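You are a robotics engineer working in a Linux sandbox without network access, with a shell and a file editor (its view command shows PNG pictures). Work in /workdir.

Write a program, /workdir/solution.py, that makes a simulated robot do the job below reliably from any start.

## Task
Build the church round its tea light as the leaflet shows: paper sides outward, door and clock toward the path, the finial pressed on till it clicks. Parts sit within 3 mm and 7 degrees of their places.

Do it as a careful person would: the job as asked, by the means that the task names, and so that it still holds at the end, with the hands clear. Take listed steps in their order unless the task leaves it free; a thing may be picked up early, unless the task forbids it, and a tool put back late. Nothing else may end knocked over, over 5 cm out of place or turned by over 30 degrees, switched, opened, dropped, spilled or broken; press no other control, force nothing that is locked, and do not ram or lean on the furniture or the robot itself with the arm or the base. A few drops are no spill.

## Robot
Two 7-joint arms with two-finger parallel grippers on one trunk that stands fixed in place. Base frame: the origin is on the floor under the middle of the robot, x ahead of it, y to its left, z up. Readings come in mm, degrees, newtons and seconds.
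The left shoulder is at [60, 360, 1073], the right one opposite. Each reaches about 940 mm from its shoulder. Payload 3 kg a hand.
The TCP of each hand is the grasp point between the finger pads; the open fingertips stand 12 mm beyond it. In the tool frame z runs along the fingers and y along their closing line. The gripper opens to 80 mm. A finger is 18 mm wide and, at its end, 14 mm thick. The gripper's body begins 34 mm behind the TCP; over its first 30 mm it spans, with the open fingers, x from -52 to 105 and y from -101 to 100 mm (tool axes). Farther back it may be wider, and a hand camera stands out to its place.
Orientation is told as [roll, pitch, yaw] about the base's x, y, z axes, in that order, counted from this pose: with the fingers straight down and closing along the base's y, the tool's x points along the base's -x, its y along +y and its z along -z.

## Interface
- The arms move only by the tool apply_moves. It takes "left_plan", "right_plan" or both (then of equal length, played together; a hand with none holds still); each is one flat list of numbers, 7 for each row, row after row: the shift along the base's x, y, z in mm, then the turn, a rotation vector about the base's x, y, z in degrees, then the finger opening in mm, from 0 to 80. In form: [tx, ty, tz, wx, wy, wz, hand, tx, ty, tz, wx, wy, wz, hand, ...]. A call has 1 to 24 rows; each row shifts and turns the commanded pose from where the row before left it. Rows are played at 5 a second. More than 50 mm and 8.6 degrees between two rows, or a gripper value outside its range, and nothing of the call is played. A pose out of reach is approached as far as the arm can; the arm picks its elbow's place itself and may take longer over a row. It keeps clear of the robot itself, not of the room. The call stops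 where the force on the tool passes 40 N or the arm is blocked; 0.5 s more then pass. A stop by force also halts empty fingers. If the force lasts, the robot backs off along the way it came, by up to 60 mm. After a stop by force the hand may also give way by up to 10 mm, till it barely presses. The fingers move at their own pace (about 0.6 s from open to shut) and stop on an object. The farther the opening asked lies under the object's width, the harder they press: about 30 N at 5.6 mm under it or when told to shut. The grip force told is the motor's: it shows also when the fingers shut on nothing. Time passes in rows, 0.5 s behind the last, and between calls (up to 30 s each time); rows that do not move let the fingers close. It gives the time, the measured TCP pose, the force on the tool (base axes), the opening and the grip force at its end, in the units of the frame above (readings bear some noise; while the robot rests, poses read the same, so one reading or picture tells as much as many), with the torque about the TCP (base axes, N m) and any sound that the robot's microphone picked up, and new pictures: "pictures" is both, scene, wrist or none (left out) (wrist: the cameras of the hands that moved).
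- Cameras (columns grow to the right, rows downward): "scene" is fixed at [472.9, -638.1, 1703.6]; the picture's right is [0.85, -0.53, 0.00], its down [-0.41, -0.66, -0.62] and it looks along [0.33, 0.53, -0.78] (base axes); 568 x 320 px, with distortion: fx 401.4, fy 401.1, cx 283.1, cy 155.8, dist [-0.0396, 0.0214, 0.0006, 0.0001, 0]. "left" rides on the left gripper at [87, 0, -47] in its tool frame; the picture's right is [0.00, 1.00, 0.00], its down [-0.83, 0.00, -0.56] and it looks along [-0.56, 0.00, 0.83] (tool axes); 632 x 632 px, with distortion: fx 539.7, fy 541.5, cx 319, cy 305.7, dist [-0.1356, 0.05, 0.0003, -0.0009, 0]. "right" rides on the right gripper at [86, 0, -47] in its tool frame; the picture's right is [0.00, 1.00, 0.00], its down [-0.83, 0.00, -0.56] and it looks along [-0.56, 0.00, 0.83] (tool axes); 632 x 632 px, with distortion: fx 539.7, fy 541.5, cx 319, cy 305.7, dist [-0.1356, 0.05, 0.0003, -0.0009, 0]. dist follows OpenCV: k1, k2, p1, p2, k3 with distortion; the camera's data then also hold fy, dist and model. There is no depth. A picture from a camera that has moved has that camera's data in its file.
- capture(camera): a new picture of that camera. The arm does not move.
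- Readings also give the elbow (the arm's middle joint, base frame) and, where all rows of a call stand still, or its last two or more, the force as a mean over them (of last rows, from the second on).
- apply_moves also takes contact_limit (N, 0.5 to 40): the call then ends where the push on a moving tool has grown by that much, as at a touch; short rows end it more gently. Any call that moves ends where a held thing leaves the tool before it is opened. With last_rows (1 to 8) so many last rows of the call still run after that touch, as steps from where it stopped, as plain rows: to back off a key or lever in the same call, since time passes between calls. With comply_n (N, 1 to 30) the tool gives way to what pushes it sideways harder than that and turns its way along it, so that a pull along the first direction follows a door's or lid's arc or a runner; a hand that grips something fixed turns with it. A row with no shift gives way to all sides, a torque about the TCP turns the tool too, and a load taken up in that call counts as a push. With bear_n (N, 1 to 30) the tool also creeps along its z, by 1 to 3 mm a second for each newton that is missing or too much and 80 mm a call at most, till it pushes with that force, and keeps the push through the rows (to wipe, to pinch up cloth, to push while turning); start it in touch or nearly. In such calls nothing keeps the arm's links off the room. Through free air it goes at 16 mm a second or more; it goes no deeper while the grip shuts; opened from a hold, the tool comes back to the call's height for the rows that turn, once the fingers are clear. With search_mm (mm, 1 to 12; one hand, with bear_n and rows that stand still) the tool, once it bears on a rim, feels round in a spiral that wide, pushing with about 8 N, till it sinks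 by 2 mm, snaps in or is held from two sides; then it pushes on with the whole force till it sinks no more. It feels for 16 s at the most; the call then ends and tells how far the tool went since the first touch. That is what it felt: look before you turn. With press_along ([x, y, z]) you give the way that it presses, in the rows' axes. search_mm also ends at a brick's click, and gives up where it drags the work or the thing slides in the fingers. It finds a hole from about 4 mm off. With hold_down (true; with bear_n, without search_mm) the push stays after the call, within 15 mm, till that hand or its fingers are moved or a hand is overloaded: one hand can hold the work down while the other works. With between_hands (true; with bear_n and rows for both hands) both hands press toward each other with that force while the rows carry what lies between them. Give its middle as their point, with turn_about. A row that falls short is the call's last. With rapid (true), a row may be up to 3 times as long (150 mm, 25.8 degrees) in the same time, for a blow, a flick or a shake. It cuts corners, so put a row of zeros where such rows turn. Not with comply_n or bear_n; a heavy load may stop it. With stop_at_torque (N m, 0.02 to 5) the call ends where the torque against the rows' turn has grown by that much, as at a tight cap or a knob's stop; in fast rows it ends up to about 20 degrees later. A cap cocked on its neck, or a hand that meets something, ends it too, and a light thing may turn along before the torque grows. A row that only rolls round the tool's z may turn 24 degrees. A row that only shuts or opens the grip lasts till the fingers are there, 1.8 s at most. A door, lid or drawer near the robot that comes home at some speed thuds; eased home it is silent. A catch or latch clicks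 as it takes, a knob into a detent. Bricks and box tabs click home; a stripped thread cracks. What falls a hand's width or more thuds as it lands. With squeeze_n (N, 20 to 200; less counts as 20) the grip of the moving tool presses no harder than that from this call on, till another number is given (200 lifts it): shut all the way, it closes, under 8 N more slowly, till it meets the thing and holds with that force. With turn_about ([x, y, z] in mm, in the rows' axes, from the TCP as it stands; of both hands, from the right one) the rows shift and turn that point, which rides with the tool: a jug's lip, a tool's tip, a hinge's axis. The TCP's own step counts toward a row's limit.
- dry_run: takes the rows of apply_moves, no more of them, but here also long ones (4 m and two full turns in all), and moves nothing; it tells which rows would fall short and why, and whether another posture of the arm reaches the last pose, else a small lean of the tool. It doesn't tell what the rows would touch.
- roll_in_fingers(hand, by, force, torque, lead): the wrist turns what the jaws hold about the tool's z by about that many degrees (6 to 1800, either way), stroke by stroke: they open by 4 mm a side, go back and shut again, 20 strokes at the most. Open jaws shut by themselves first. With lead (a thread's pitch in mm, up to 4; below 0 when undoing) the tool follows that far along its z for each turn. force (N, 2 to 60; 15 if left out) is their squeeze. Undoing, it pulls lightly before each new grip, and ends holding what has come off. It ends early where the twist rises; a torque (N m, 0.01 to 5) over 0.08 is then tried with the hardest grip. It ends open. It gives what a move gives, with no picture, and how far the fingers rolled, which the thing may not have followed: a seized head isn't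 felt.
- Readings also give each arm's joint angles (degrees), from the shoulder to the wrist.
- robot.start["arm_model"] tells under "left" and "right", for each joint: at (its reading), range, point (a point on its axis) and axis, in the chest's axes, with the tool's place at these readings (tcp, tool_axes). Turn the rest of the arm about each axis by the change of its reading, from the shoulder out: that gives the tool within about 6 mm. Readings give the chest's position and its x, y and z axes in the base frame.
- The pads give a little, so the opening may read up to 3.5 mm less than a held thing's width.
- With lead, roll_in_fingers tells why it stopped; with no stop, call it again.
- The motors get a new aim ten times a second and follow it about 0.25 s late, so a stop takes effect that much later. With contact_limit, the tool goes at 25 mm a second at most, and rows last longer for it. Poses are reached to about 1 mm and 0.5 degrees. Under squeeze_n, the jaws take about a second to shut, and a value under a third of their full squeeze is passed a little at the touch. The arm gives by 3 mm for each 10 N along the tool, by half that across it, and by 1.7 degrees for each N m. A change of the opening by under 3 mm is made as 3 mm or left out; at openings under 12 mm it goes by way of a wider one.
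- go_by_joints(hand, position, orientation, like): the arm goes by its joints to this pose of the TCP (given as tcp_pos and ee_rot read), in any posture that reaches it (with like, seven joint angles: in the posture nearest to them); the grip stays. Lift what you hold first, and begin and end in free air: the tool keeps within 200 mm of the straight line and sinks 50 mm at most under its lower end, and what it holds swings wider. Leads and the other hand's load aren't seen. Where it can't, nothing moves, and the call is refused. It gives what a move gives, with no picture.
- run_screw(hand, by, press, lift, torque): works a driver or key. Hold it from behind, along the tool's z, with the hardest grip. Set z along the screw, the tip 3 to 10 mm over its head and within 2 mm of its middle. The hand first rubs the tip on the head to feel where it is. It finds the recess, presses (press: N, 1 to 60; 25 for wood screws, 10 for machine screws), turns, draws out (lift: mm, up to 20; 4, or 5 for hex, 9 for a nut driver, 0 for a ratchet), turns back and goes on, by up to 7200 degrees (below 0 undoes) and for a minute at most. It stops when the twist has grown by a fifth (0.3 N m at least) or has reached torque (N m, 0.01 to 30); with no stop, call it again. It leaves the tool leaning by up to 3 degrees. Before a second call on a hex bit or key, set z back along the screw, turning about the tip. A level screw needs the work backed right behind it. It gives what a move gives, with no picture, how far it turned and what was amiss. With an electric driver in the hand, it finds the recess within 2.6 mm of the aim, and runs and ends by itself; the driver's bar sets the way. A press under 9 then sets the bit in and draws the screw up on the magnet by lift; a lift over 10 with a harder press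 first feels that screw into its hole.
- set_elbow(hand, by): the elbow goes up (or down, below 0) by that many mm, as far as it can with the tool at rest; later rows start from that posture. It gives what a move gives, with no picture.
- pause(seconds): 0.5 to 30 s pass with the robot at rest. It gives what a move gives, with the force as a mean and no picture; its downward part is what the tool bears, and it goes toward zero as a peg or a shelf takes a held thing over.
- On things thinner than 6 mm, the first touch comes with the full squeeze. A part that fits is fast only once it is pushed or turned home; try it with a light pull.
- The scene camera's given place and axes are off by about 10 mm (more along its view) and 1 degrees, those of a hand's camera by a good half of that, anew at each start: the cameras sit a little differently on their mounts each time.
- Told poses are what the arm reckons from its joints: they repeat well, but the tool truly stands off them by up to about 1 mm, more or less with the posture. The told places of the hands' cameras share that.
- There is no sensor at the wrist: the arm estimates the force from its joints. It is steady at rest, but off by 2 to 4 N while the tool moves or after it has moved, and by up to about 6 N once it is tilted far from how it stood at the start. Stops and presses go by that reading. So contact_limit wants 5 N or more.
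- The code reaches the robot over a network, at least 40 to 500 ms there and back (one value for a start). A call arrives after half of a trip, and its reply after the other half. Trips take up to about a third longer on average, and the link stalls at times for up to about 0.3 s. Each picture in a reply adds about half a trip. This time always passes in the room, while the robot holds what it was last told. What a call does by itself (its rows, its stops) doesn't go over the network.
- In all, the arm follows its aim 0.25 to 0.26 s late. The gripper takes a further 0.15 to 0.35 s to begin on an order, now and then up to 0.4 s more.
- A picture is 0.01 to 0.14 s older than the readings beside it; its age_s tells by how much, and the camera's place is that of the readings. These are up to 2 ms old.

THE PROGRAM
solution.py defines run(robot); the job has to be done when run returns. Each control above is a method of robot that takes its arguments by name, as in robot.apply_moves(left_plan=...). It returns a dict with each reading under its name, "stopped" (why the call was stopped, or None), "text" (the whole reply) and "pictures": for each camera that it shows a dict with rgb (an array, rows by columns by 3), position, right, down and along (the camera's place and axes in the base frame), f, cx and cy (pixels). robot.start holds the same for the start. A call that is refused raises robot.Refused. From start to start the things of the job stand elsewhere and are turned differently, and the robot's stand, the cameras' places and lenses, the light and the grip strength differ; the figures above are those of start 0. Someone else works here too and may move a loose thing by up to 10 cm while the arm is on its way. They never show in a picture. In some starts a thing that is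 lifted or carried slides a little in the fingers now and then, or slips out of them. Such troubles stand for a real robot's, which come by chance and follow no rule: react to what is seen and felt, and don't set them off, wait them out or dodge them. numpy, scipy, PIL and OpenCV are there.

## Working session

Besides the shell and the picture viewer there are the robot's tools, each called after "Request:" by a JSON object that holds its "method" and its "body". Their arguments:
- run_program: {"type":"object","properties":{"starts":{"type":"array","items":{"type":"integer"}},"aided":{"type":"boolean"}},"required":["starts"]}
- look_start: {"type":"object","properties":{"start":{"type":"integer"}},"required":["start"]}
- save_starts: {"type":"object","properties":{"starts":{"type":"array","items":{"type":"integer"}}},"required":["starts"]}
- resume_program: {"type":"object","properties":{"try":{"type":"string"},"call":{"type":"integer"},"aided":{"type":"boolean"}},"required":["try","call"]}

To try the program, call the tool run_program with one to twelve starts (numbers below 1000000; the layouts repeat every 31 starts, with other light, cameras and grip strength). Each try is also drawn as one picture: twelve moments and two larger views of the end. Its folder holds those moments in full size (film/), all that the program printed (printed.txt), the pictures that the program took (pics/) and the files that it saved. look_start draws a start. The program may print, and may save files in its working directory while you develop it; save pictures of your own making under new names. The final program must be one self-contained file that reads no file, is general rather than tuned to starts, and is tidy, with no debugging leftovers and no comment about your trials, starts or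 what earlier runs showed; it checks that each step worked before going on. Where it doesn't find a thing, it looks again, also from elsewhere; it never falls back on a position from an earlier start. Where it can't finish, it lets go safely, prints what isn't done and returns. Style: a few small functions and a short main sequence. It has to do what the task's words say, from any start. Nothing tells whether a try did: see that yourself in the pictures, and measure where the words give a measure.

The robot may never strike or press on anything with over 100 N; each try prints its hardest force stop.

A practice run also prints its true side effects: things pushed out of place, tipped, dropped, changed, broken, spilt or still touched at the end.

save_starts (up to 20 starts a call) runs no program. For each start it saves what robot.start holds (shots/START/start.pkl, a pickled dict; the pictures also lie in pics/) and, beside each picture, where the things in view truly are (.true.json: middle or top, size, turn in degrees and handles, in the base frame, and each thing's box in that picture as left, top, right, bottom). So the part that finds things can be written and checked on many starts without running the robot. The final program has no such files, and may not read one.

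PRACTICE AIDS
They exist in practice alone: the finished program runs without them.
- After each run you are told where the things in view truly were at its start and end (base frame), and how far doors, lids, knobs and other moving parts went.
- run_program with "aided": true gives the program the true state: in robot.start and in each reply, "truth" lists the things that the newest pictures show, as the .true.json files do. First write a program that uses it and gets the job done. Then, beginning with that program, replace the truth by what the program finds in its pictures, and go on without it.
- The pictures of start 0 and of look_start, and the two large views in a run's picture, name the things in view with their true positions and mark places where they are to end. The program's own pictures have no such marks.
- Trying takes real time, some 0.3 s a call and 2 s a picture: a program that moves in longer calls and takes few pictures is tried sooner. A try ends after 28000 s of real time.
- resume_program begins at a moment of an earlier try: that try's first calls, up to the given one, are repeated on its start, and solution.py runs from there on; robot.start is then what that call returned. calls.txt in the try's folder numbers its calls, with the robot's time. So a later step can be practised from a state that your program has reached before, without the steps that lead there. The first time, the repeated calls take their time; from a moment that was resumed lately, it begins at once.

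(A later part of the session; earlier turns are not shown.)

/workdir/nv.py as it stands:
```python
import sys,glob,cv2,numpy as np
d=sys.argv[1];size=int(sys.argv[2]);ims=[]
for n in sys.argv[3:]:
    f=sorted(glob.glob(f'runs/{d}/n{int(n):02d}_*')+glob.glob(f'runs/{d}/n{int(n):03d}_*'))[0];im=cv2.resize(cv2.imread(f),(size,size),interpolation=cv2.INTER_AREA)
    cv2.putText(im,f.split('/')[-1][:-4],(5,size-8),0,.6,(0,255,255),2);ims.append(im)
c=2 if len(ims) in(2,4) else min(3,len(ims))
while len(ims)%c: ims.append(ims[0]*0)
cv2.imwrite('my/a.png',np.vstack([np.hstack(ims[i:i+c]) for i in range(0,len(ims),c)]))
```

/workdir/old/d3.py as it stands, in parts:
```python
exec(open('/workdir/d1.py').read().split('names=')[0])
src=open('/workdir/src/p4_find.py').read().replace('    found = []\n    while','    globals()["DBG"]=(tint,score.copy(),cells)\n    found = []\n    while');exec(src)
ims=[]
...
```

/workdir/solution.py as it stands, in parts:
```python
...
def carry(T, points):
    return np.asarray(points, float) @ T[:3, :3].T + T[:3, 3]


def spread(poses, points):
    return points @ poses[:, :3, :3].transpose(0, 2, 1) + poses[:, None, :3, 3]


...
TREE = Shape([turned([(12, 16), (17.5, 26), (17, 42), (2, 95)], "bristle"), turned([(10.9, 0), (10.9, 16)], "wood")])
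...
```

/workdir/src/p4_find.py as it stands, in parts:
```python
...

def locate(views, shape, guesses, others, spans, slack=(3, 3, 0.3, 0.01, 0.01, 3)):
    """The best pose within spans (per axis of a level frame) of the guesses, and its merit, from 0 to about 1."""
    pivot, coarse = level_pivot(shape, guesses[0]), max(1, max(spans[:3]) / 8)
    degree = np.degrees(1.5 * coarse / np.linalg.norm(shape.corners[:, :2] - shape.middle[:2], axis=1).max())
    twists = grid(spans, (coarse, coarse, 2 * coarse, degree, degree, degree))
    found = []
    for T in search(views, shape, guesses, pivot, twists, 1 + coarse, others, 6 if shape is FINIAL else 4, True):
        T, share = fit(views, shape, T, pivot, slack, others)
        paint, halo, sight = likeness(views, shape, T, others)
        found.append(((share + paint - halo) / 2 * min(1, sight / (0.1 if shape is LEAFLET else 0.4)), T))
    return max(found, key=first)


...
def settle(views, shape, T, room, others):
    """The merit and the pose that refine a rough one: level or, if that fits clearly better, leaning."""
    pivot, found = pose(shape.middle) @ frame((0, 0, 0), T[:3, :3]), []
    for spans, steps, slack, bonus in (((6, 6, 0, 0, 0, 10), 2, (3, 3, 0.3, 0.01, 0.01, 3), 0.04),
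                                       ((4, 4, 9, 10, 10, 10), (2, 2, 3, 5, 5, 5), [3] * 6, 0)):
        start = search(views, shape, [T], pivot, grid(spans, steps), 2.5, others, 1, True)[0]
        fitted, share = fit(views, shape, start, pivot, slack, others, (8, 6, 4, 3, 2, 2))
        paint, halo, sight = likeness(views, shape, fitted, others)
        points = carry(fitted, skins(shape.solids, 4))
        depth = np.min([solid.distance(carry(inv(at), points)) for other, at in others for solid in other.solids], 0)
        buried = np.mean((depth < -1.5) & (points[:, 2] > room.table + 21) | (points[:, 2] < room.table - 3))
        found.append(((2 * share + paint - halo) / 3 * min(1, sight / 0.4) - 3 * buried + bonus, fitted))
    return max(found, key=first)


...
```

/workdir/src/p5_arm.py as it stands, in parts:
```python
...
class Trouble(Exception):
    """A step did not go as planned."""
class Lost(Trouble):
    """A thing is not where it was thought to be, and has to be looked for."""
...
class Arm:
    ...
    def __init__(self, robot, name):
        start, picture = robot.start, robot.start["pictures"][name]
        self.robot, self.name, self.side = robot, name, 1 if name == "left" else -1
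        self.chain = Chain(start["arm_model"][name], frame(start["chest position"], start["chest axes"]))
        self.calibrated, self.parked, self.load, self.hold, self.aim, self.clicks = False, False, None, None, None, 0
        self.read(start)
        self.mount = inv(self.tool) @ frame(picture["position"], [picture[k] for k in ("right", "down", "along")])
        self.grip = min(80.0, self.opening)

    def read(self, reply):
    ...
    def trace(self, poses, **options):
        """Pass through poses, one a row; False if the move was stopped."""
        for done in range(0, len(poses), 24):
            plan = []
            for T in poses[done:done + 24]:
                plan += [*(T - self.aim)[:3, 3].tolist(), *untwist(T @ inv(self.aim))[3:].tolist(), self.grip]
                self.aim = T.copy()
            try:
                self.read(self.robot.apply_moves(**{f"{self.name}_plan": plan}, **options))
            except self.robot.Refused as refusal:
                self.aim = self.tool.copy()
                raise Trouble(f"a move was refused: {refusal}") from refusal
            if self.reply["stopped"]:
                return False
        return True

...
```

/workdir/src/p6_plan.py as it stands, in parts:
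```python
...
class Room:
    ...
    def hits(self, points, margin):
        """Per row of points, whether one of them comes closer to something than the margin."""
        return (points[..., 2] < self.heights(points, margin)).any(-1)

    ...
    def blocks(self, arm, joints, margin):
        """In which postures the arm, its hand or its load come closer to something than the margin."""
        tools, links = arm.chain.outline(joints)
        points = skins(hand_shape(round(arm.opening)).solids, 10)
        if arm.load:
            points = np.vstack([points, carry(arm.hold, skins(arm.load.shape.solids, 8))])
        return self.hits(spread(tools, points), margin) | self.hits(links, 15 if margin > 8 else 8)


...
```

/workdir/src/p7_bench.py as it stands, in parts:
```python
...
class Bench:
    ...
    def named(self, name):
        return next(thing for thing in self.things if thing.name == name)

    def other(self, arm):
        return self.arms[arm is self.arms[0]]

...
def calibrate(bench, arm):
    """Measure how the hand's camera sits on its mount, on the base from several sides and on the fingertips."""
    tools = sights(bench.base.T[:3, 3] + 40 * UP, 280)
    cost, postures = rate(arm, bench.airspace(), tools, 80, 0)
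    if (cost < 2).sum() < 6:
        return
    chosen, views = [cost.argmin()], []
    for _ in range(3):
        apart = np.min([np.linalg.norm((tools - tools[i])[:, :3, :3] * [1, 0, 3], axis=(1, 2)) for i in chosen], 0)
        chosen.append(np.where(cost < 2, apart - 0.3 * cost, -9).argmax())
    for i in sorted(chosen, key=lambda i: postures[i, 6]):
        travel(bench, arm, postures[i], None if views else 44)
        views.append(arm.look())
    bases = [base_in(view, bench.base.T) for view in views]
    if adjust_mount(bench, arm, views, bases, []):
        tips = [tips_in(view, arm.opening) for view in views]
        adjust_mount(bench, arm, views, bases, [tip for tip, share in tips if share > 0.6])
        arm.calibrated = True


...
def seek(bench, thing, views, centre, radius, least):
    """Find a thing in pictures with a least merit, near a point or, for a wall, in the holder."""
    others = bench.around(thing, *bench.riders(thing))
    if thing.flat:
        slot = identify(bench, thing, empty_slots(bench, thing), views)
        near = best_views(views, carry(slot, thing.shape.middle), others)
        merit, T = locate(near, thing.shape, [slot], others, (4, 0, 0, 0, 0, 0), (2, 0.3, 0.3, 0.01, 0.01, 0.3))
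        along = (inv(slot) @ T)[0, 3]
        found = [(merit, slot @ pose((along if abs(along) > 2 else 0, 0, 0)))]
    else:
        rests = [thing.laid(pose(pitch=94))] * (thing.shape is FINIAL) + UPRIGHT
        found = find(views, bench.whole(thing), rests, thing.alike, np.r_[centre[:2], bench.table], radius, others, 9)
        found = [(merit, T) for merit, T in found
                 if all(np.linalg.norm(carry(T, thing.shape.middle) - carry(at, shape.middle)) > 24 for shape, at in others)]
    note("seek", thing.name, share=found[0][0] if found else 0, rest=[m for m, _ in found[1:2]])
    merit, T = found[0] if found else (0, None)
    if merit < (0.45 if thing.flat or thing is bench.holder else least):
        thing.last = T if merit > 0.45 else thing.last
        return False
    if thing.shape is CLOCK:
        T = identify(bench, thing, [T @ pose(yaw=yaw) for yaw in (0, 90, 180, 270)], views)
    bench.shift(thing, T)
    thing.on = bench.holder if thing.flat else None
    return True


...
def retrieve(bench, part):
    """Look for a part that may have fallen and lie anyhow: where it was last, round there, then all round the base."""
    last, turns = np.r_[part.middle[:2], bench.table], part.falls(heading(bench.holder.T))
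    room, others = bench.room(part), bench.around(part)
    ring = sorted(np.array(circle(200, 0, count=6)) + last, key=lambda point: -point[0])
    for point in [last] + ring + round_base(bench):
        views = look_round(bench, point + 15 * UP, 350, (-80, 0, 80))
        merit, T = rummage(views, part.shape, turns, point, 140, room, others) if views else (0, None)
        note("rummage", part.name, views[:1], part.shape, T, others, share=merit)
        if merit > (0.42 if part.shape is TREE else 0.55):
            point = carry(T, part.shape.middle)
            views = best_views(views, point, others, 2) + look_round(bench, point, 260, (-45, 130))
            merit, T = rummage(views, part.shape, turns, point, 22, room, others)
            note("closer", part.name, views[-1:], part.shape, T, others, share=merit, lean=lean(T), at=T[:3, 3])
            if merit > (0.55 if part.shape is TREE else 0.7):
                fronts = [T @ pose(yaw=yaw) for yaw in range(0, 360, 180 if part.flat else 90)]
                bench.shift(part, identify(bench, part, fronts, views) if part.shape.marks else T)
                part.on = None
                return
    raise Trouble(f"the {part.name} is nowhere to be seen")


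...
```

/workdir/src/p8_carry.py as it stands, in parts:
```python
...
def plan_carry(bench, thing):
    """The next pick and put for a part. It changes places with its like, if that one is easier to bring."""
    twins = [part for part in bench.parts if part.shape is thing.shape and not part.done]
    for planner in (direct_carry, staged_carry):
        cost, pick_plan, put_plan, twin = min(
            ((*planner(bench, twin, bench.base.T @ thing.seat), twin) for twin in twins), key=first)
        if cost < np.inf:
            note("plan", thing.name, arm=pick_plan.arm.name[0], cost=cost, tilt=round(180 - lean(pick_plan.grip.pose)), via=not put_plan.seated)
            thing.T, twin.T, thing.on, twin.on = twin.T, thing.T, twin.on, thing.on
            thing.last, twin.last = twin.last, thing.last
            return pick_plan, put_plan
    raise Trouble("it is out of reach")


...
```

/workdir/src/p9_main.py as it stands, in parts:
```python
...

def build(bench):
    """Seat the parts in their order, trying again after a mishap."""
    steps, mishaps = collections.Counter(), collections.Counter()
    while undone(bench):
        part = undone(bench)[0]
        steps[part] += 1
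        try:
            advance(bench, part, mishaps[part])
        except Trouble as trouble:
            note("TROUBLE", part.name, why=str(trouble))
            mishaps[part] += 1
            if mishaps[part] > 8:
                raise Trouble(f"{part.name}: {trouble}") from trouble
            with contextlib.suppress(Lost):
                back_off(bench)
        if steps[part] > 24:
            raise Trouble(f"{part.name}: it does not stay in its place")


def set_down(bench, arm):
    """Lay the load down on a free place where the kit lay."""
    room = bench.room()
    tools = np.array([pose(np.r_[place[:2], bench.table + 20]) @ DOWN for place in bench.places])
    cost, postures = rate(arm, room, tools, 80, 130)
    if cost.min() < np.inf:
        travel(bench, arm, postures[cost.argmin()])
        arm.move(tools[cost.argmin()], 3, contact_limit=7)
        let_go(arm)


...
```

View /workdir/my/a.png

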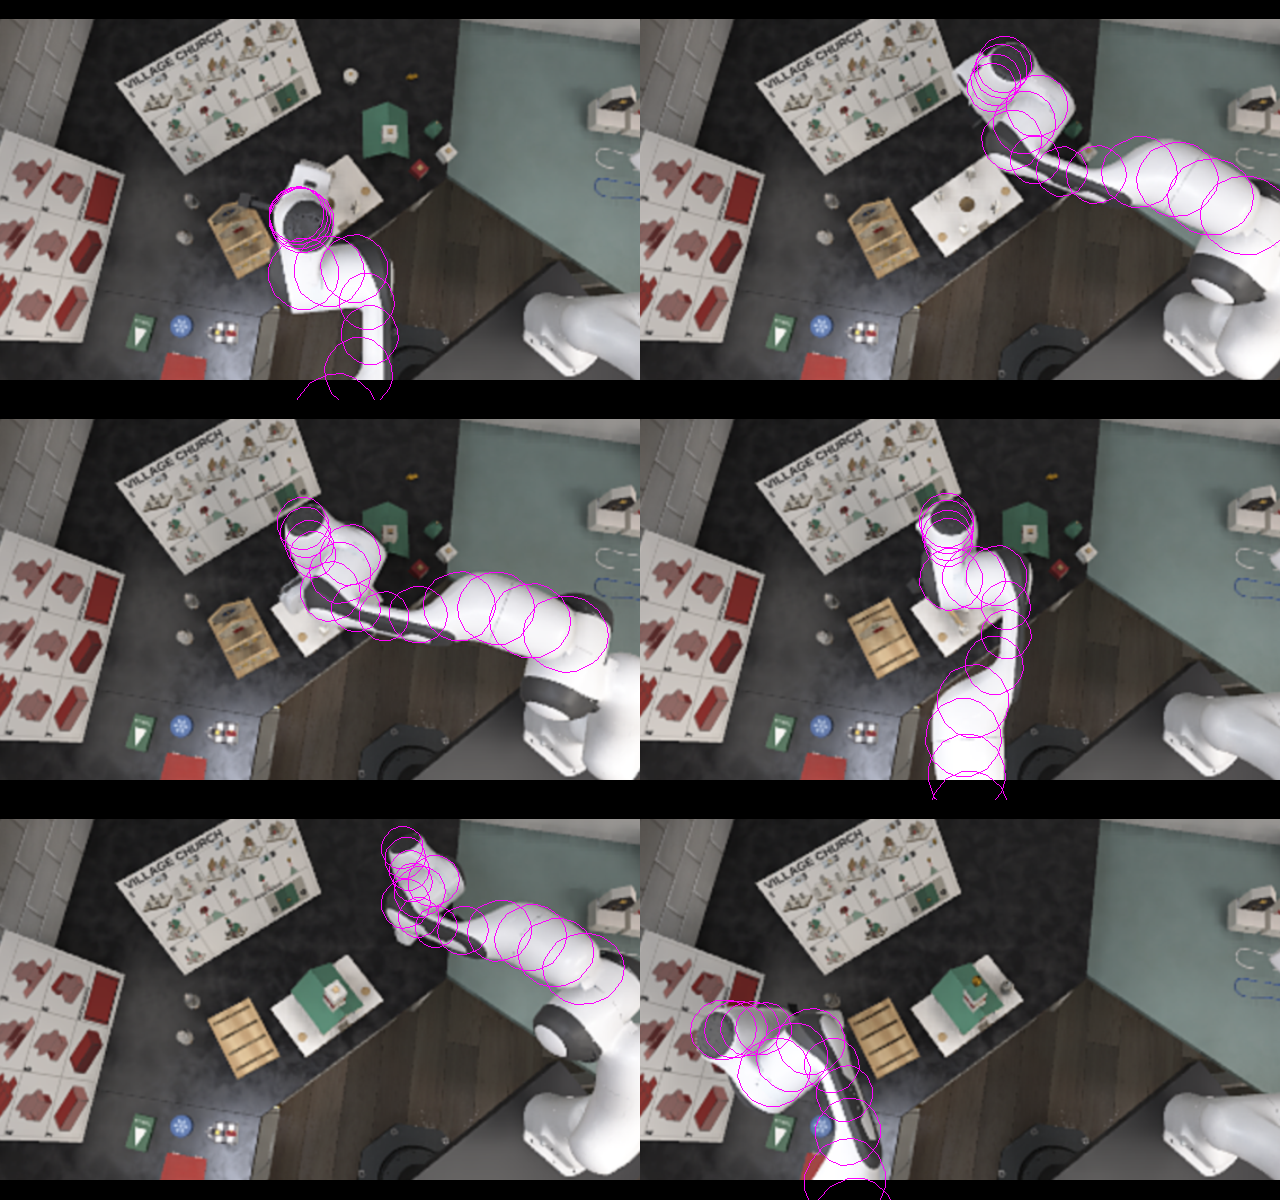

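```bash
cd /workdir && python3 sm.py 030 8 | cut -c1-900; grep -v truth runs/030_start8/moves.txt | sed -n '297,312p' | cut -c1-230; python3 -m pyflakes --version
```

```text
030_start8:
  tea light@65r0.0 |SLID [0.4 0. -4.5] t0 0
  second wall@145l30.0 via
  blue gable@222l38.0 via
  red door gable@291l15.0 |!304 it slipped out of the fingers |REACH 306 |MOVED red door gable [830. 208. 975.] [854. 86. 952.] t135 call 309 |41 rummage 0.58 |42 closer 0.63 89.81 [754.5 178.5 925.3] |43 rummage 0.42 |44 rummage 0.46 |45 rummage 0.4 |46 rummage 0.53 |47 rummage 0.7 |48 closer 0.83 0.0 [774.7 -32.2 930.4] |!452 the front of the red door gable is not to be seen |49 rummage 0.61 |50 closer 0.68 90.21 [726. 201.7 925.5] |51 rummage 0.42 |52 rummage 0.48 |53 rummage 0.42 |54 rummage 0.54 |55 rummage 0.54 |56 rummage 0.63 |57 closer 0.74 89.8 [802.2 143.2 925.9] |!574 it is out of reach |!576 it is out of reach |!578 it is out of reach |!580 it is out of reach |!582 it is out of reach |!584 it is out of reach |!585 it is out of reach |Not done: red door gable, roof, clock block, belfry, spire, finial, first tree, second tree (red door gable: it is out of reach). cpu564
297 go_by left 567.0 [830.1, 208.2, 1079.3] [0.1, -14.9, -78.5] [6.1, 47.1, 3.5, 48.5, 11.6, 79.4, -71.8] 14.8 [0.3, 0.7, 0.2]  
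298 apply left 568.3 [830.1, 208.2, 1079.3] [0.1, -14.9, -78.5] [6.1, 47.1, 3.5, 48.5, 11.6, 79.4, -71.8] 14.8 [0.3, 0.8, 0.1]  
299 apply left 570.4 [830.6, 207.4, 1059.5] [0.1, -14.9, -78.5] [6.0, 46.7, 3.6, 52.2, 11.7, 76.3, -72.4] 14.8 [0.6, 1.7, 0.7]  
300 apply left 572.7 [830.8, 207.9, 1019.9] [0.0, -15.4, -79.0] [5.6, 46.8, 4.1, 57.8, 12.2, 70.8, -74.3] 14.8 [0.0, 0.3, -0.2]  
301 apply left 573.9 [830.5, 208.0, 1014.5] [0.0, -14.9, -78.5] [5.9, 46.8, 3.8, 58.5, 11.9, 70.0, -73.8] 14.8 [0.2, 1.3, 0.3]  
302 apply left 575.4 [830.2, 208.2, 1014.9] [0.0, -14.9, -78.5] [5.9, 46.6, 3.8, 58.7, 11.9, 69.9, -73.8] 5.5 [-0.2, 1.7, 0.1]  
303 apply left 577.5 [829.7, 208.2, 1078.8] [0.0, -14.8, -78.5] [5.8, 47.2, 4.1, 48.6, 11.1, 79.4, -71.6] 5.5 [2.2, 1.6, -0.1]  
304 apply left 579.2 [830.7, 207.3, 1119.5] [0.1, -14.9, -78.5] [6.5, 55.4, 3.5, 28.0, 11.1, 91.4, -69.4] 0.0 [-0.3, 2.3, 1.0]  stopped in row 3 (left hand): the held thing left the tool; the commanded pose is now the 
305 apply left 580.6 [830.6, 207.4, 1119.5] [0.1, -14.9, -78.5] [6.4, 55.5, 3.5, 27.7, 11.1, 91.6, -69.4] 10.0 [-0.4, 1.5, 0.7]  
306 apply left 581.6 [830.4, 207.7, 1121.4] [0.2, -14.9, -78.5] [6.4, 55.6, 3.6, 27.2, 11.0, 91.9, -69.3] 10.0 [-0.2, 1.6, 0.2]  
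307 apply left 584.0 [830.2, 207.7, 1121.5] [0.1, -14.9, -78.5] [6.4, 55.7, 3.7, 27.0, 10.9, 92.0, -69.3] 79.9 [-0.4, 1.7, 0.3]  
308 go_by left 586.9 [776.1, 300.5, 1168.2] [0.1, 0.1, -60.1] [4.9, 34.8, -0.3, 54.2, 0.0, 91.0, -55.4] 79.9 [0.1, 1.1, -0.1]  
309 apply left 588.9 [776.1, 301.5, 1168.0] [0.1, 0.1, -60.1] [4.9, 34.7, -0.3, 54.3, 0.0, 91.0, -55.4] 79.9 [0.2, 1.2, -0.3]  
310 apply left 590.5 [776.1, 301.5, 1168.1] [0.1, 0.1, -60.1] [4.9, 34.7, -0.3, 54.3, 0.0, 91.0, -55.4] 79.9 [0.2, 1.2, -0.2]  
311 go_by left 592.9 [756.4, 234.3, 1168.7] [0.2, 0.0, -19.9] [10.1, 31.1, 0.3, 60.1, -0.4, 88.8, -9.5] 79.9 [0.5, 1.5, -0.1]  
312 go_by left 595.0 [727.9, 169.8, 1168.2] [-0.1, -0.1, 20.2] [15.4, 27.2, 0.6, 66.4, -0.2, 86.3, 36.2] 79.9 [0.9, 1.8, -0.3]  
python3.13: No module named pyflakes
```

```bash
cd /workdir && ls runs/030_start8 | grep -i "rumm\|closer" | head; python3 nv.py 030_start8 480 $(ls runs/030_start8 | grep -i "rumm\|closer" | head -4 | cut -c2-4 | sed 's/^0*//')
```

```text
n041_rummage_red_door_gable.jpg
n042_closer_red_door_gable.jpg
n043_rummage_red_door_gable.jpg
n044_rummage_red_door_gable.jpg
n045_rummage_red_door_gable.jpg
n046_rummage_red_door_gable.jpg
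n047_rummage_red_door_gable.jpg
n048_closer_red_door_gable.jpg
n049_rummage_red_door_gable.jpg
n050_closer_red_door_gable.jpg
```

View /workdir/my/a.png

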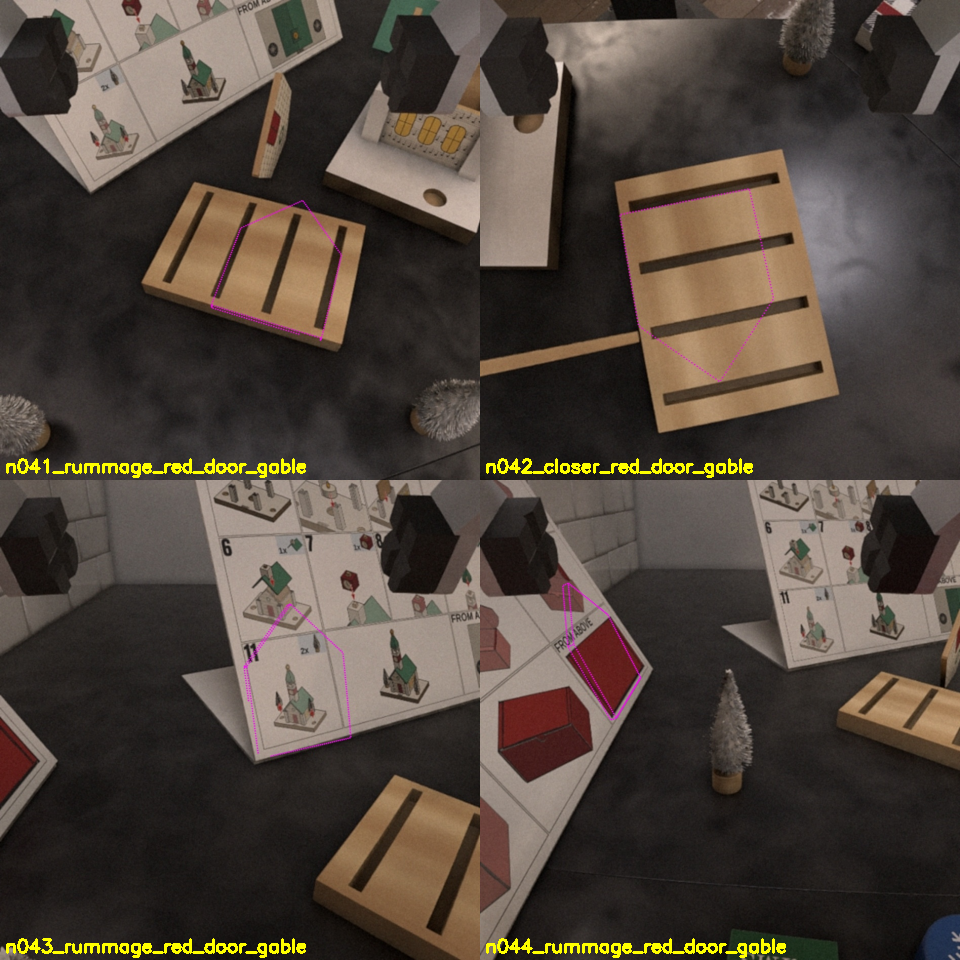

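```bash
cd /workdir && cp -r src bak/src_030 && python3 - <<'E'
def sub(p,a,b):
    s=open(p).read();assert s.count(a)==1,(p,a,s.count(a));open(p,'w').write(s.replace(a,b))
sub('src/p5_arm.py',"""        self.read(start)
""","""        self.bumps = np.zeros((0, 7))
        self.read(start)
""")
sub('src/p5_arm.py',"""        if self.reply["stopped"]:
            raise Trouble(f"the {self.name} arm met""","""        if self.reply["stopped"]:
            self.bumps = np.vstack([self.bumps, self.joints])
            raise Trouble(f"the {self.name} arm met""")
sub('src/p5_arm.py',"""    Moves count from aim, the commanded pose, which is kept in step with the readings.\"\"\"""","""    Moves count from aim, the commanded pose, which is kept in step with the readings.
    Bumps are the postures in which it has met something on its way.\"\"\"""")
sub('src/p6_plan.py',"""        return self.hits(spread(tools, points), margin) | self.hits(links, 15 if margin > 8 else 8)
""","""        bumped = (abs(joints[:, None] - arm.bumps).max(2) < 10).any(1)
        return bumped | self.hits(spread(tools, points), margin) | self.hits(links, 15 if margin > 8 else 8)
""")
sub('src/p4_find.py',"""        found.append(((2 * share + paint - halo) / 3 * min(1, sight / 0.4) - 3 * buried + bonus, fitted))
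""","""        merit = (2 * share + paint - halo) / 3 * min(1, sight / 0.4) - 3 * buried + bonus
        found.append((merit * apart(shape, fitted, others, 10), fitted))
""")
sub('src/p4_find.py',"""def locate(""","""def apart(shape, T, others, distance):
    \"\"\"Whether a shape at T is another thing than those that are known already.\"\"\"
    return all(np.linalg.norm(carry(T, shape.middle) - carry(at, other.middle)) > distance for other, at in others)


def locate(""")
sub('src/p7_bench.py',"""        found = [(merit, T) for merit, T in found
                 if all(np.linalg.norm(carry(T, thing.shape.middle) - carry(at, shape.middle)) > 24 for shape, at in others)]
""","""        found = [(merit, T) for merit, T in found if apart(thing.shape, T, others, 24)]
""")
sub('src/p7_bench.py',"""        apart = np.min([np.linalg.norm((tools - tools[i])[:, :3, :3] * [1, 0, 3], axis=(1, 2)) for i in chosen], 0)
        chosen.append(np.where(cost < 2, apart - 0.3 * cost, -9).argmax())""","""        novelty = np.min([np.linalg.norm((tools - tools[i])[:, :3, :3] * [1, 0, 3], axis=(1, 2)) for i in chosen], 0)
        chosen.append(np.where(cost < 2, novelty - 0.3 * cost, -9).argmax())""")
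sub('src/p7_bench.py',"if merit > (0.55 if part.shape is TREE else 0.7):","if merit > (0.55 if part.shape is TREE else 0.8 if part.flat else 0.7):")
sub('src/p8_carry.py',"""raise Trouble("it is out of reach")""","""raise Lost("it is out of reach", thing)""")
sub('src/p9_main.py',"""def set_down(""","""def review(bench):
    \"\"\"Look once more at the finial, which tops all the tower, and at the first tree, and mend what is amiss.\"\"\"
    for part in bench.named("finial"), bench.named("first tree"):
        part.lost, part.done = True, False
    build(bench)


def set_down(""")
sub('src/p9_main.py',"""        build(bench)
    except""","""        build(bench)
        review(bench)
    except""")
E
cat > build.py <<'E'
import sys,glob,re
parts=sorted(glob.glob('/workdir/src/p*.py'))
txt='\n\n'.join(open(f).read().rstrip('\n')+'\n' for f in parts)
if len(sys.argv)>1 and sys.argv[1]!='-': txt+='\n\n'+open(sys.argv[1]).read()
else:
    txt=''.join(l for l in txt.splitlines(True) if not re.match(r'\s*(note|keep)\(',l))
    for i,l in enumerate(txt.split('\n')):
        if len(l)>120: print('long',i+1,l[:60])
open('/workdir/solution.py','w').write(txt)
compile(txt,'solution.py','exec');print(len(txt.split('\n')),'lines')
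E
python3 build.py; python3 build.py x_log.py
```

```text
long 259 WALL = wall_shape([(-48, 0), (48, 0), (48, 66), (-48, 66)], 
long 629                 found[-1] = max(found[-1], locate(near, shap
long 1028         return [pose(yaw=yaw + step) @ tip for tip in tips f
long 1040     spire = grips(34, 17, (-30, 30, 35, 40, 45), out=9) + gr
1790 lines
1873 lines
```

Request:
{"method": "run_program", "body": {"starts": [200,201,202,203,204,205,206,207], "aided": true}}

```text
start 200: the program ran to its end; ended at 823 s after 535 calls; force stops 0; side effects: none; picture: runs/031_start200/film.png
truly, at the start (base frame, mm): church base middle [652.0, -32.0, 951.0], turned -90.0 degrees; battery tea light middle [577.0, -199.0, 928.0], turned -41.0 degrees; window wall middle [589.0, 178.0, 949.0], turned -90.0 degrees; window wall middle [631.0, 178.0, 949.0], turned -90.0 degrees; red door gable middle [673.0, 178.0, 975.0], turned -90.0 degrees; blue window gable middle [715.0, 178.0, 975.0], turned -90.0 degrees; church roof middle [705.0, -244.0, 955.0], turned -90.0 degrees; clock block middle [622.0, -336.0, 929.0], turned -135.0 degrees; belfry middle [879.0, -309.0, 934.0], turned 73.0 degrees; spire middle [778.0, -453.0, 941.0], turned -109.0 degrees; snowy tree middle [891.0, 270.0, 957.0], turned -126.0 degrees; snowy tree middle [811.0, 277.0, 957.0], turned 140.0 degrees; finial middle [775.0, -153.0, 919.0], turned -50.0 degrees; wall holder middle [652.0, 178.0, 919.0], turned -90.0 degrees; house ornament middle [552.0, 354.0, 919.0], turned -40.0 degrees; glitter tin middle [620.0, 422.0, 919.0], turned -45.0 degrees
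truly, at the end (base frame, mm): church base middle [652.0, -32.0, 951.0], turned -90.0 degrees; window wall middle [652.0, -80.0, 963.0], turned 0.0 degrees; window wall middle [652.0, 16.0, 963.0], turned 180.0 degrees; red door gable middle [600.0, -32.0, 989.0], turned -90.0 degrees; church roof middle [652.0, -32.0, 1040.0], turned -90.0 degrees; clock block middle [627.0, -32.0, 1097.0], turned -90.0 degrees; belfry middle [627.0, -32.0, 1132.0], turned 0.0 degrees; spire middle [627.0, -31.0, 1179.0], turned -90.0 degrees; snowy tree middle [622.0, 66.0, 970.0], turned 129.0 degrees; snowy tree middle [622.0, -130.0, 970.0], turned -158.0 degrees; finial middle [627.0, -31.0, 1218.0], turned -40.0 degrees
truly, parts that move: red mailer front wall turns from 90 (shut) to 0 (open) degrees: 0 at the start, 0 to 0 on the way, 0 at the end; red mailer right outer wall turns from 90 (shut) to 0 (open) degrees: -0 at the start, -0 to -0 on the way, -0 at the end; red mailer right wall top turns from 90 (shut) to 0 (open) degrees: 0 at the start, 0 to 0 on the way, 0 at the end

start 201: the program ran to its end; ended at 861 s after 568 calls; force stops 0; side effects: none; picture: runs/031_start201/film.png
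truly, at the start (base frame, mm): church base middle [723.0, -32.0, 951.0], turned -90.0 degrees; battery tea light middle [749.0, -378.0, 928.0], turned -21.0 degrees; window wall middle [719.0, 183.0, 949.0], turned -110.0 degrees; window wall middle [758.0, 169.0, 949.0], turned -110.0 degrees; red door gable middle [798.0, 154.0, 975.0], turned -110.0 degrees; blue window gable middle [837.0, 139.0, 975.0], turned -110.0 degrees; church roof middle [862.0, -318.0, 955.0], turned -38.0 degrees; clock block middle [813.0, -462.0, 929.0], turned -32.0 degrees; belfry middle [662.0, -349.0, 934.0], turned 86.0 degrees; spire middle [755.0, -263.0, 941.0], turned -85.0 degrees; snowy tree middle [754.0, 364.0, 957.0], turned -132.0 degrees; snowy tree middle [843.0, 296.0, 957.0], turned -157.0 degrees; finial middle [728.0, -433.0, 919.0], turned 115.0 degrees; house ornament middle [622.0, 354.0, 919.0], turned -40.0 degrees; wall holder middle [778.0, 161.0, 919.0], turned -110.0 degrees; glitter tin middle [691.0, 422.0, 919.0], turned -45.0 degrees
truly, at the end (base frame, mm): church base middle [723.0, -32.0, 951.0], turned -90.0 degrees; window wall middle [722.0, -80.0, 963.0], turned 0.0 degrees; red door gable middle [671.0, -32.0, 989.0], turned -90.0 degrees; church roof middle [723.0, -32.0, 1040.0], turned -90.0 degrees; clock block middle [698.0, -32.0, 1097.0], turned -90.0 degrees; belfry middle [697.0, -32.0, 1132.0], turned 0.0 degrees; spire middle [697.0, -32.0, 1179.0], turned -91.0 degrees; snowy tree middle [693.0, -130.0, 970.0], turned -89.0 degrees; snowy tree middle [692.0, 66.0, 970.0], turned 96.0 degrees; finial middle [697.0, -32.0, 1218.0], turned -154.0 degrees; red mailer front wall middle [395.0, 558.0, 911.0], turned to 0.0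 degrees (shut 90.0, open 0.0); red mailer left front ear middle [312.0, 643.0, 911.0], turned to -0.0 degrees (shut 90.0, open 0.0); red mailer right front ear middle [480.0, 475.0, 911.0], turned to -0.0 degrees (shut 90.0, open 0.0); red mailer middle [457.0, 620.0, 911.0], turned -45.0 degrees; red mailer left outer wall middle [364.0, 714.0, 911.0], turned to -0.0 degrees (shut 90.0, open 0.0); red mailer right outer wall middle [551.0, 526.0, 911.0], turned to -0.0 degrees (shut 90.0, open 0.0)
truly, parts that move: red mailer front wall turns from 90 (shut) to 0 (open) degrees: 0 at the start, 0 to 0 on the way, 0 at the end; red mailer left front ear turns from 90 (shut) to 0 (open) degrees: -0 at the start, -0 to -0 on the way, -0 at the end; red mailer right outer wall turns from 90 (shut) to 0 (open) degrees: -0 at the start, -0 to -0 on the way, -0 at the end; red mailer right inner wall turns from 90 (shut) to 0 (open) degrees: 0 at the start, 0 to 0 on the way, 0 at the end; red mailer right front ear turns from 90 (shut) to 0 (open) degrees: -0 at the start, -0 to -0 on the way, -0 at the end; red mailer left outer wall turns from 90 (shut) to 0 (open) degrees: -0 at the start, -0 to -0 on the way, -0 at the end

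start 202: the program ran to its end; ended at 900 s after 516 calls; force stops 0; side effects: none; picture: runs/031_start202/film.png
truly, at the start (base frame, mm): church base middle [687.0, -67.0, 951.0], turned -90.0 degrees; battery tea light middle [622.0, -239.0, 928.0], turned -45.0 degrees; window wall middle [632.0, 144.0, 949.0], turned -94.0 degrees; window wall middle [674.0, 141.0, 949.0], turned -94.0 degrees; red door gable middle [716.0, 138.0, 975.0], turned -94.0 degrees; blue window gable middle [758.0, 135.0, 975.0], turned -94.0 degrees; church roof middle [754.0, -293.0, 955.0], turned -57.0 degrees; clock block middle [836.0, -477.0, 929.0], turned -168.0 degrees; belfry middle [610.0, -310.0, 934.0], turned 42.0 degrees; spire middle [916.0, -375.0, 941.0], turned -97.0 degrees; snowy tree middle [819.0, 296.0, 957.0], turned 83.0 degrees; snowy tree middle [916.0, 212.0, 957.0], turned 9.0 degrees; finial middle [747.0, -469.0, 919.0], turned -113.0 degrees; wall holder middle [695.0, 139.0, 919.0], turned -94.0 degrees; house ornament middle [587.0, 318.0, 919.0], turned -40.0 degrees
truly, at the end (base frame, mm): church base middle [687.0, -67.0, 951.0], turned -90.0 degrees; window wall middle [687.0, -115.0, 963.0], turned 0.0 degrees; red door gable middle [635.0, -67.0, 989.0], turned -90.0 degrees; church roof middle [687.0, -67.0, 1040.0], turned -90.0 degrees; clock block middle [662.0, -67.0, 1097.0], turned -90.0 degrees; belfry middle [662.0, -67.0, 1132.0], turned 180.0 degrees; spire middle [663.0, -68.0, 1179.0], turned -90.0 degrees; snowy tree middle [657.0, -165.0, 970.0], turned 129.0 degrees; snowy tree middle [658.0, 31.0, 970.0], turned -80.0 degrees; finial middle [663.0, -68.0, 1218.0], turned -150.0 degrees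; red mailer front wall middle [360.0, 523.0, 911.0], turned to 0.0 degrees (shut 90.0, open 0.0); red mailer middle [422.0, 585.0, 911.0], turned -45.0 degrees; red mailer right front ear middle [445.0, 440.0, 911.0], turned to -0.0 degrees (shut 90.0, open 0.0); red mailer right outer wall middle [516.0, 491.0, 911.0], turned to -0.0 degrees (shut 90.0, open 0.0); red mailer back wall middle [484.0, 647.0, 911.0], turned to -0.0 degrees (shut 90.0, open 0.0); red mailer right wall top middle [542.0, 465.0, 911.0], turned to 0.0 degrees (shut 90.0, open 0.0)
truly, parts that move: red mailer front wall turns from 90 (shut) to 0 (open) degrees: 0 at the start, 0 to 0 on the way, 0 at the end; red mailer back wall turns from 90 (shut) to 0 (open) degrees: -0 at the start, -0 to -0 on the way, -0 at the end; red mailer right front ear turns from 90 (shut) to 0 (open) degrees: -0 at the start, -0 to -0 on the way, -0 at the end; red mailer right lid wing turns from 90 (shut) to 0 (open) degrees: 0 at the start, 0 to 0 on the way, 0 at the end; red mailer right outer wall turns from 90 (shut) to 0 (open) degrees: -0 at the start, -0 to -0 on the way, -0 at the end; red mailer right wall top turns from 90 (shut) to 0 (open) degrees: 0 at the start, 0 to 0 on the way, 0 at the end

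start 203: the program ran to its end; ended at 977 s after 593 calls; force stops 0; side effects: none; picture: runs/031_start203/film.png
truly, at the start (base frame, mm): church base middle [687.0, -67.0, 951.0], turned -90.0 degrees; battery tea light middle [620.0, -252.0, 928.0], turned -51.0 degrees; window wall middle [655.0, 147.0, 949.0], turned -92.0 degrees; window wall middle [697.0, 146.0, 949.0], turned -92.0 degrees; red door gable middle [739.0, 145.0, 975.0], turned -92.0 degrees; blue window gable middle [781.0, 144.0, 975.0], turned -92.0 degrees; church roof middle [792.0, -301.0, 955.0], turned -77.0 degrees; clock block middle [827.0, -452.0, 929.0], turned 22.0 degrees; belfry middle [699.0, -429.0, 934.0], turned -28.0 degrees; spire middle [794.0, -503.0, 941.0], turned 62.0 degrees; snowy tree middle [724.0, 352.0, 957.0], turned -9.0 degrees; snowy tree middle [940.0, 248.0, 957.0], turned -70.0 degrees; finial middle [638.0, -342.0, 919.0], turned 95.0 degrees; wall holder middle [718.0, 145.0, 919.0], turned -92.0 degrees; house ornament middle [587.0, 318.0, 919.0], turned -40.0 degrees
truly, at the end (base frame, mm): church base middle [687.0, -67.0, 951.0], turned -90.0 degrees; window wall middle [687.0, -115.0, 963.0], turned 0.0 degrees; window wall middle [687.0, -19.0, 963.0], turned -180.0 degrees; red door gable middle [635.0, -67.0, 989.0], turned -90.0 degrees; church roof middle [687.0, -67.0, 1040.0], turned -90.0 degrees; clock block middle [662.0, -67.0, 1097.0], turned -90.0 degrees; belfry middle [662.0, -67.0, 1132.0], turned 0.0 degrees; spire middle [662.0, -67.0, 1179.0], turned 90.0 degrees; snowy tree middle [657.0, -165.0, 970.0], turned 36.0 degrees; snowy tree middle [658.0, 31.0, 970.0], turned -177.0 degrees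; finial middle [662.0, -67.0, 1218.0], turned -154.0 degrees
truly, parts that move: red mailer right inner wall turns from 90 (shut) to 0 (open) degrees: 0 at the start, 0 to 0 on the way, 0 at the end; red mailer right front ear turns from 90 (shut) to 0 (open) degrees: -0 at the start, -0 to -0 on the way, -0 at the end; red mailer front wall turns from 90 (shut) to 0 (open) degrees: 0 at the start, 0 to 0 on the way, 0 at the end; red mailer left front ear turns from 90 (shut) to 0 (open) degrees: -0 at the start, -0 to -0 on the way, -0 at the end

start 204: the program ran to its end; ended at 827 s after 537 calls; force stops 0; side effects: none; picture: runs/031_start204/film.png
truly, at the start (base frame, mm): church base middle [652.0, -32.0, 951.0], turned -90.0 degrees; battery tea light middle [566.0, -221.0, 928.0], turned 119.0 degrees; window wall middle [600.0, 167.0, 949.0], turned -56.0 degrees; window wall middle [634.0, 191.0, 949.0], turned -56.0 degrees; red door gable middle [669.0, 215.0, 975.0], turned -56.0 degrees; blue window gable middle [704.0, 239.0, 975.0], turned -56.0 degrees; church roof middle [808.0, -334.0, 955.0], turned 125.0 degrees; clock block middle [633.0, -307.0, 929.0], turned -118.0 degrees; belfry middle [736.0, -420.0, 934.0], turned 149.0 degrees; spire middle [747.0, -185.0, 941.0], turned 41.0 degrees; snowy tree middle [712.0, 368.0, 957.0], turned -141.0 degrees; snowy tree middle [821.0, 311.0, 957.0], turned 150.0 degrees; finial middle [736.0, -250.0, 919.0], turned -92.0 degrees; wall holder middle [652.0, 203.0, 919.0], turned -56.0 degrees; house ornament middle [552.0, 354.0, 919.0], turned -40.0 degrees; glitter tin middle [620.0, 422.0, 919.0], turned -45.0 degrees
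truly, at the end (base frame, mm): church base middle [652.0, -32.0, 951.0], turned -90.0 degrees; window wall middle [652.0, -80.0, 963.0], turned 0.0 degrees; red door gable middle [600.0, -32.0, 989.0], turned -90.0 degrees; church roof middle [652.0, -32.0, 1040.0], turned -90.0 degrees; clock block middle [628.0, -32.0, 1097.0], turned -90.0 degrees; belfry middle [627.0, -31.0, 1132.0], turned 89.0 degrees; spire middle [627.0, -31.0, 1179.0], turned -91.0 degrees; snowy tree middle [622.0, 67.0, 970.0], turned 115.0 degrees; snowy tree middle [622.0, -130.0, 970.0], turned -149.0 degrees; finial middle [627.0, -31.0, 1218.0], turned -154.0 degrees; red mailer front wall middle [325.0, 558.0, 911.0], turned to 0.0 degrees (shut 90.0, open 0.0); red mailer right front ear middle [410.0, 475.0, 911.0], turned to -0.0 degrees (shut 90.0, open 0.0); red mailer middle [387.0, 620.0, 911.0], turned -45.0 degrees; red mailer right outer wall middle [480.0, 526.0, 911.0], turned to -0.0 degrees (shut 90.0, open 0.0); red mailer right wall top middle [507.0, 500.0, 911.0], turned to 0.0 degrees (shut 90.0, open 0.0); red mailer left outer wall middle [293.0, 714.0, 911.0], turned to -0.0 degrees (shut 90.0, open 0.0)
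truly, parts that move: red mailer front wall turns from 90 (shut) to 0 (open) degrees: 0 at the start, 0 to 0 on the way, 0 at the end; red mailer right front ear turns from 90 (shut) to 0 (open) degrees: -0 at the start, -0 to -0 on the way, -0 at the end; red mailer right inner wall turns from 90 (shut) to 0 (open) degrees: 0 at the start, 0 to 0 on the way, 0 at the end; red mailer right wall top turns from 90 (shut) to 0 (open) degrees: 0 at the start, 0 to 0 on the way, 0 at the end; red mailer right outer wall turns from 90 (shut) to 0 (open) degrees: -0 at the start, -0 to -0 on the way, -0 at the end; red mailer left outer wall turns from 90 (shut) to 0 (open) degrees: -0 at the start, -0 to -0 on the way, -0 at the end

start 205: the program ran to its end; ended at 1682 s after 680 calls; force stops 0; side effects: none; picture: runs/031_start205/film.png
truly, at the start (base frame, mm): church base middle [338.0, -483.0, 951.0], turned -135.0 degrees; battery tea light middle [171.0, -559.0, 928.0], turned -90.0 degrees; window wall middle [456.0, -286.0, 949.0], turned -146.0 degrees; window wall middle [480.0, -321.0, 949.0], turned -146.0 degrees; red door gable middle [503.0, -355.0, 975.0], turned -146.0 degrees; blue window gable middle [527.0, -390.0, 975.0], turned -146.0 degrees; church roof middle [267.0, -682.0, 955.0], turned -140.0 degrees; clock block middle [286.0, -825.0, 929.0], turned 119.0 degrees; belfry middle [164.0, -858.0, 934.0], turned -171.0 degrees; spire middle [90.0, -638.0, 941.0], turned -28.0 degrees; snowy tree middle [738.0, -358.0, 957.0], turned -83.0 degrees; snowy tree middle [630.0, -304.0, 957.0], turned -43.0 degrees; finial middle [126.0, -746.0, 925.0], turned -117.0 degrees; red mailer right front ear middle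 [525.0, 46.0, 911.0], turned to -0.0 degrees (shut 90.0, open 0.0); red mailer right wall top middle [612.0, -5.0, 911.0], turned to 0.0 degrees (shut 90.0, open 0.0); red mailer right inner wall middle [612.0, -42.0, 911.0], turned to 0.0 degrees (shut 90.0, open 0.0)
truly, at the end (base frame, mm): church base middle [339.0, -484.0, 951.0], turned -135.0 degrees; church roof middle [339.0, -484.0, 1040.0], turned -135.0 degrees; clock block middle [196.0, -714.0, 927.0], turned 1.0 degrees; belfry middle [164.0, -858.0, 934.0], turned -171.0 degrees; spire middle [90.0, -638.0, 941.0], turned -28.0 degrees; snowy tree middle [738.0, -358.0, 957.0], turned -83.0 degrees; snowy tree middle [630.0, -304.0, 957.0], turned -43.0 degrees; finial middle [190.0, -740.0, 919.0], turned -87.0 degrees; leaflet middle [565.0, -726.0, 1043.0], turned -121.0 degrees
truly, parts that move: red mailer right front ear turns from 90 (shut) to 0 (open) degrees: -0 at the start, -0 to -0 on the way, -0 at the end; red mailer right wall top turns from 90 (shut) to 0 (open) degrees: 0 at the start, 0 to 0 on the way, 0 at the end; red mailer right inner wall turns from 90 (shut) to 0 (open) degrees: 0 at the start, 0 to 0 on the way, 0 at the end; red mailer left front ear turns from 90 (shut) to 0 (open) degrees: -0 at the start, -0 to -0 on the way, -0 at the end; red mailer left wall top turns from 90 (shut) to 0 (open) degrees: 0 at the start, 0 to 0 on the way, 0 at the end

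start 206: the program ran to its end; ended at 972 s after 541 calls; force stops 0; side effects: none; picture: runs/031_start206/film.png
truly, at the start (base frame, mm): church base middle [652.0, -32.0, 951.0], turned -90.0 degrees; battery tea light middle [587.0, -204.0, 928.0], turned -45.0 degrees; window wall middle [654.0, 202.0, 949.0], turned -108.0 degrees; window wall middle [693.0, 188.0, 949.0], turned -108.0 degrees; red door gable middle [733.0, 175.0, 975.0], turned -108.0 degrees; blue window gable middle [773.0, 162.0, 975.0], turned -108.0 degrees; church roof middle [717.0, -245.0, 955.0], turned -81.0 degrees; clock block middle [597.0, -300.0, 929.0], turned -83.0 degrees; belfry middle [828.0, -325.0, 934.0], turned 92.0 degrees; spire middle [660.0, -371.0, 941.0], turned 65.0 degrees; snowy tree middle [832.0, 288.0, 957.0], turned 171.0 degrees; snowy tree middle [752.0, 371.0, 957.0], turned 131.0 degrees; finial middle [700.0, -420.0, 919.0], turned 90.0 degrees; wall holder middle [713.0, 182.0, 919.0], turned -108.0 degrees; house ornament middle [552.0, 354.0, 919.0], turned -40.0 degrees
truly, at the end (base frame, mm): church base middle [652.0, -32.0, 951.0], turned -90.0 degrees; window wall middle [652.0, -80.0, 963.0], turned 0.0 degrees; red door gable middle [600.0, -31.0, 989.0], turned -90.0 degrees; church roof middle [653.0, -31.0, 1040.0], turned -90.0 degrees; clock block middle [628.0, -32.0, 1097.0], turned -90.0 degrees; belfry middle [628.0, -31.0, 1132.0], turned 0.0 degrees; spire middle [627.0, -31.0, 1179.0], turned -91.0 degrees; snowy tree middle [622.0, 66.0, 970.0], turned 66.0 degrees; snowy tree middle [622.0, -130.0, 970.0], turned -169.0 degrees; finial middle [627.0, -31.0, 1218.0], turned -160.0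 degrees; red mailer front wall middle [325.0, 558.0, 911.0], turned to 0.0 degrees (shut 90.0, open 0.0); red mailer right front ear middle [410.0, 475.0, 911.0], turned to -0.0 degrees (shut 90.0, open 0.0); red mailer middle [387.0, 620.0, 911.0], turned -45.0 degrees; red mailer right outer wall middle [480.0, 526.0, 911.0], turned to -0.0 degrees (shut 90.0, open 0.0); red mailer left front ear middle [242.0, 643.0, 911.0], turned to -0.0 degrees (shut 90.0, open 0.0); red mailer right wall top middle [507.0, 500.0, 911.0], turned to 0.0 degrees (shut 90.0, open 0.0)
truly, parts that move: red mailer front wall turns from 90 (shut) to 0 (open) degrees: 0 at the start, 0 to 0 on the way, 0 at the end; red mailer right front ear turns from 90 (shut) to 0 (open) degrees: -0 at the start, -0 to -0 on the way, -0 at the end; red mailer right inner wall turns from 90 (shut) to 0 (open) degrees: 0 at the start, 0 to 0 on the way, 0 at the end; red mailer right back ear turns from 90 (shut) to 0 (open) degrees: 0 at the start, 0 to 0 on the way, 0 at the end; red mailer right outer wall turns from 90 (shut) to 0 (open) degrees: -0 at the start, -0 to -0 on the way, -0 at the end; red mailer left front ear turns from 90 (shut) to 0 (open) degrees: -0 at the start, -0 to -0 on the way, -0 at the end; red mailer right wall top turns from 90 (shut) to 0 (open) degrees: 0 at the start, 0 to 0 on the way, 0 at the end

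start 207: the program ran to its end; ended at 981 s after 633 calls; force stops 0; side effects: none; picture: runs/031_start207/film.png
truly, at the start (base frame, mm): church base middle [723.0, -103.0, 951.0], turned -90.0 degrees; battery tea light middle [658.0, -275.0, 928.0], turned -45.0 degrees; window wall middle [660.0, 107.0, 949.0], turned -90.0 degrees; window wall middle [702.0, 107.0, 949.0], turned -90.0 degrees; red door gable middle [744.0, 107.0, 975.0], turned -90.0 degrees; blue window gable middle [786.0, 107.0, 975.0], turned -90.0 degrees; church roof middle [789.0, -301.0, 955.0], turned -85.0 degrees; clock block middle [843.0, -535.0, 929.0], turned -56.0 degrees; belfry middle [624.0, -323.0, 934.0], turned -53.0 degrees; spire middle [870.0, -469.0, 941.0], turned -93.0 degrees; snowy tree middle [843.0, 282.0, 957.0], turned -62.0 degrees; snowy tree middle [738.0, 296.0, 957.0], turned -101.0 degrees; finial middle [797.0, -501.0, 919.0], turned 49.0 degrees; wall holder middle [723.0, 107.0, 919.0], turned -90.0 degrees; house ornament middle [622.0, 283.0, 919.0], turned -40.0 degrees
truly, at the end (base frame, mm): church base middle [723.0, -103.0, 951.0], turned -90.0 degrees; window wall middle [722.0, -150.0, 963.0], turned 0.0 degrees; red door gable middle [671.0, -103.0, 989.0], turned -90.0 degrees; church roof middle [722.0, -103.0, 1040.0], turned -90.0 degrees; clock block middle [697.0, -103.0, 1097.0], turned -90.0 degrees; belfry middle [698.0, -102.0, 1132.0], turned 90.0 degrees; spire middle [698.0, -102.0, 1179.0], turned -90.0 degrees; snowy tree middle [692.0, -4.0, 970.0], turned -168.0 degrees; snowy tree middle [693.0, -201.0, 970.0], turned -58.0 degrees; finial middle [698.0, -102.0, 1218.0], turned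 -63.0 degrees; red mailer front wall middle [395.0, 487.0, 911.0], turned to 0.0 degrees (shut 90.0, open 0.0); red mailer middle [457.0, 549.0, 911.0], turned -45.0 degrees; red mailer right front ear middle [480.0, 404.0, 911.0], turned to -0.0 degrees (shut 90.0, open 0.0); red mailer back wall middle [520.0, 612.0, 911.0], turned to -0.0 degrees (shut 90.0, open 0.0)
truly, parts that move: red mailer right wall top turns from 90 (shut) to 0 (open) degrees: 0 at the start, 0 to 0 on the way, 0 at the end; red mailer right inner wall turns from 90 (shut) to 0 (open) degrees: 0 at the start, 0 to 0 on the way, 0 at the end; red mailer right outer wall turns from 90 (shut) to 0 (open) degrees: -0 at the start, -0 to -0 on the way, -0 at the end; red mailer right front ear turns from 90 (shut) to 0 (open) degrees: -0 at the start, -0 to -0 on the way, -0 at the end; red mailer front wall turns from 90 (shut) to 0 (open) degrees: 0 at the start, 0 to 0 on the way, 0 at the end; red mailer left front ear turns from 90 (shut) to 0 (open) degrees: -0 at the start, -0 to -0 on the way, -0 at the end; red mailer left outer wall turns from 90 (shut) to 0 (open) degrees: -0 at the start, -0 to -0 on the way, -0 at the end; red mailer back wall turns from 90 (shut) to 0 (open) degrees: -0 at the start, -0 to -0 on the way, -0 at the end
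```

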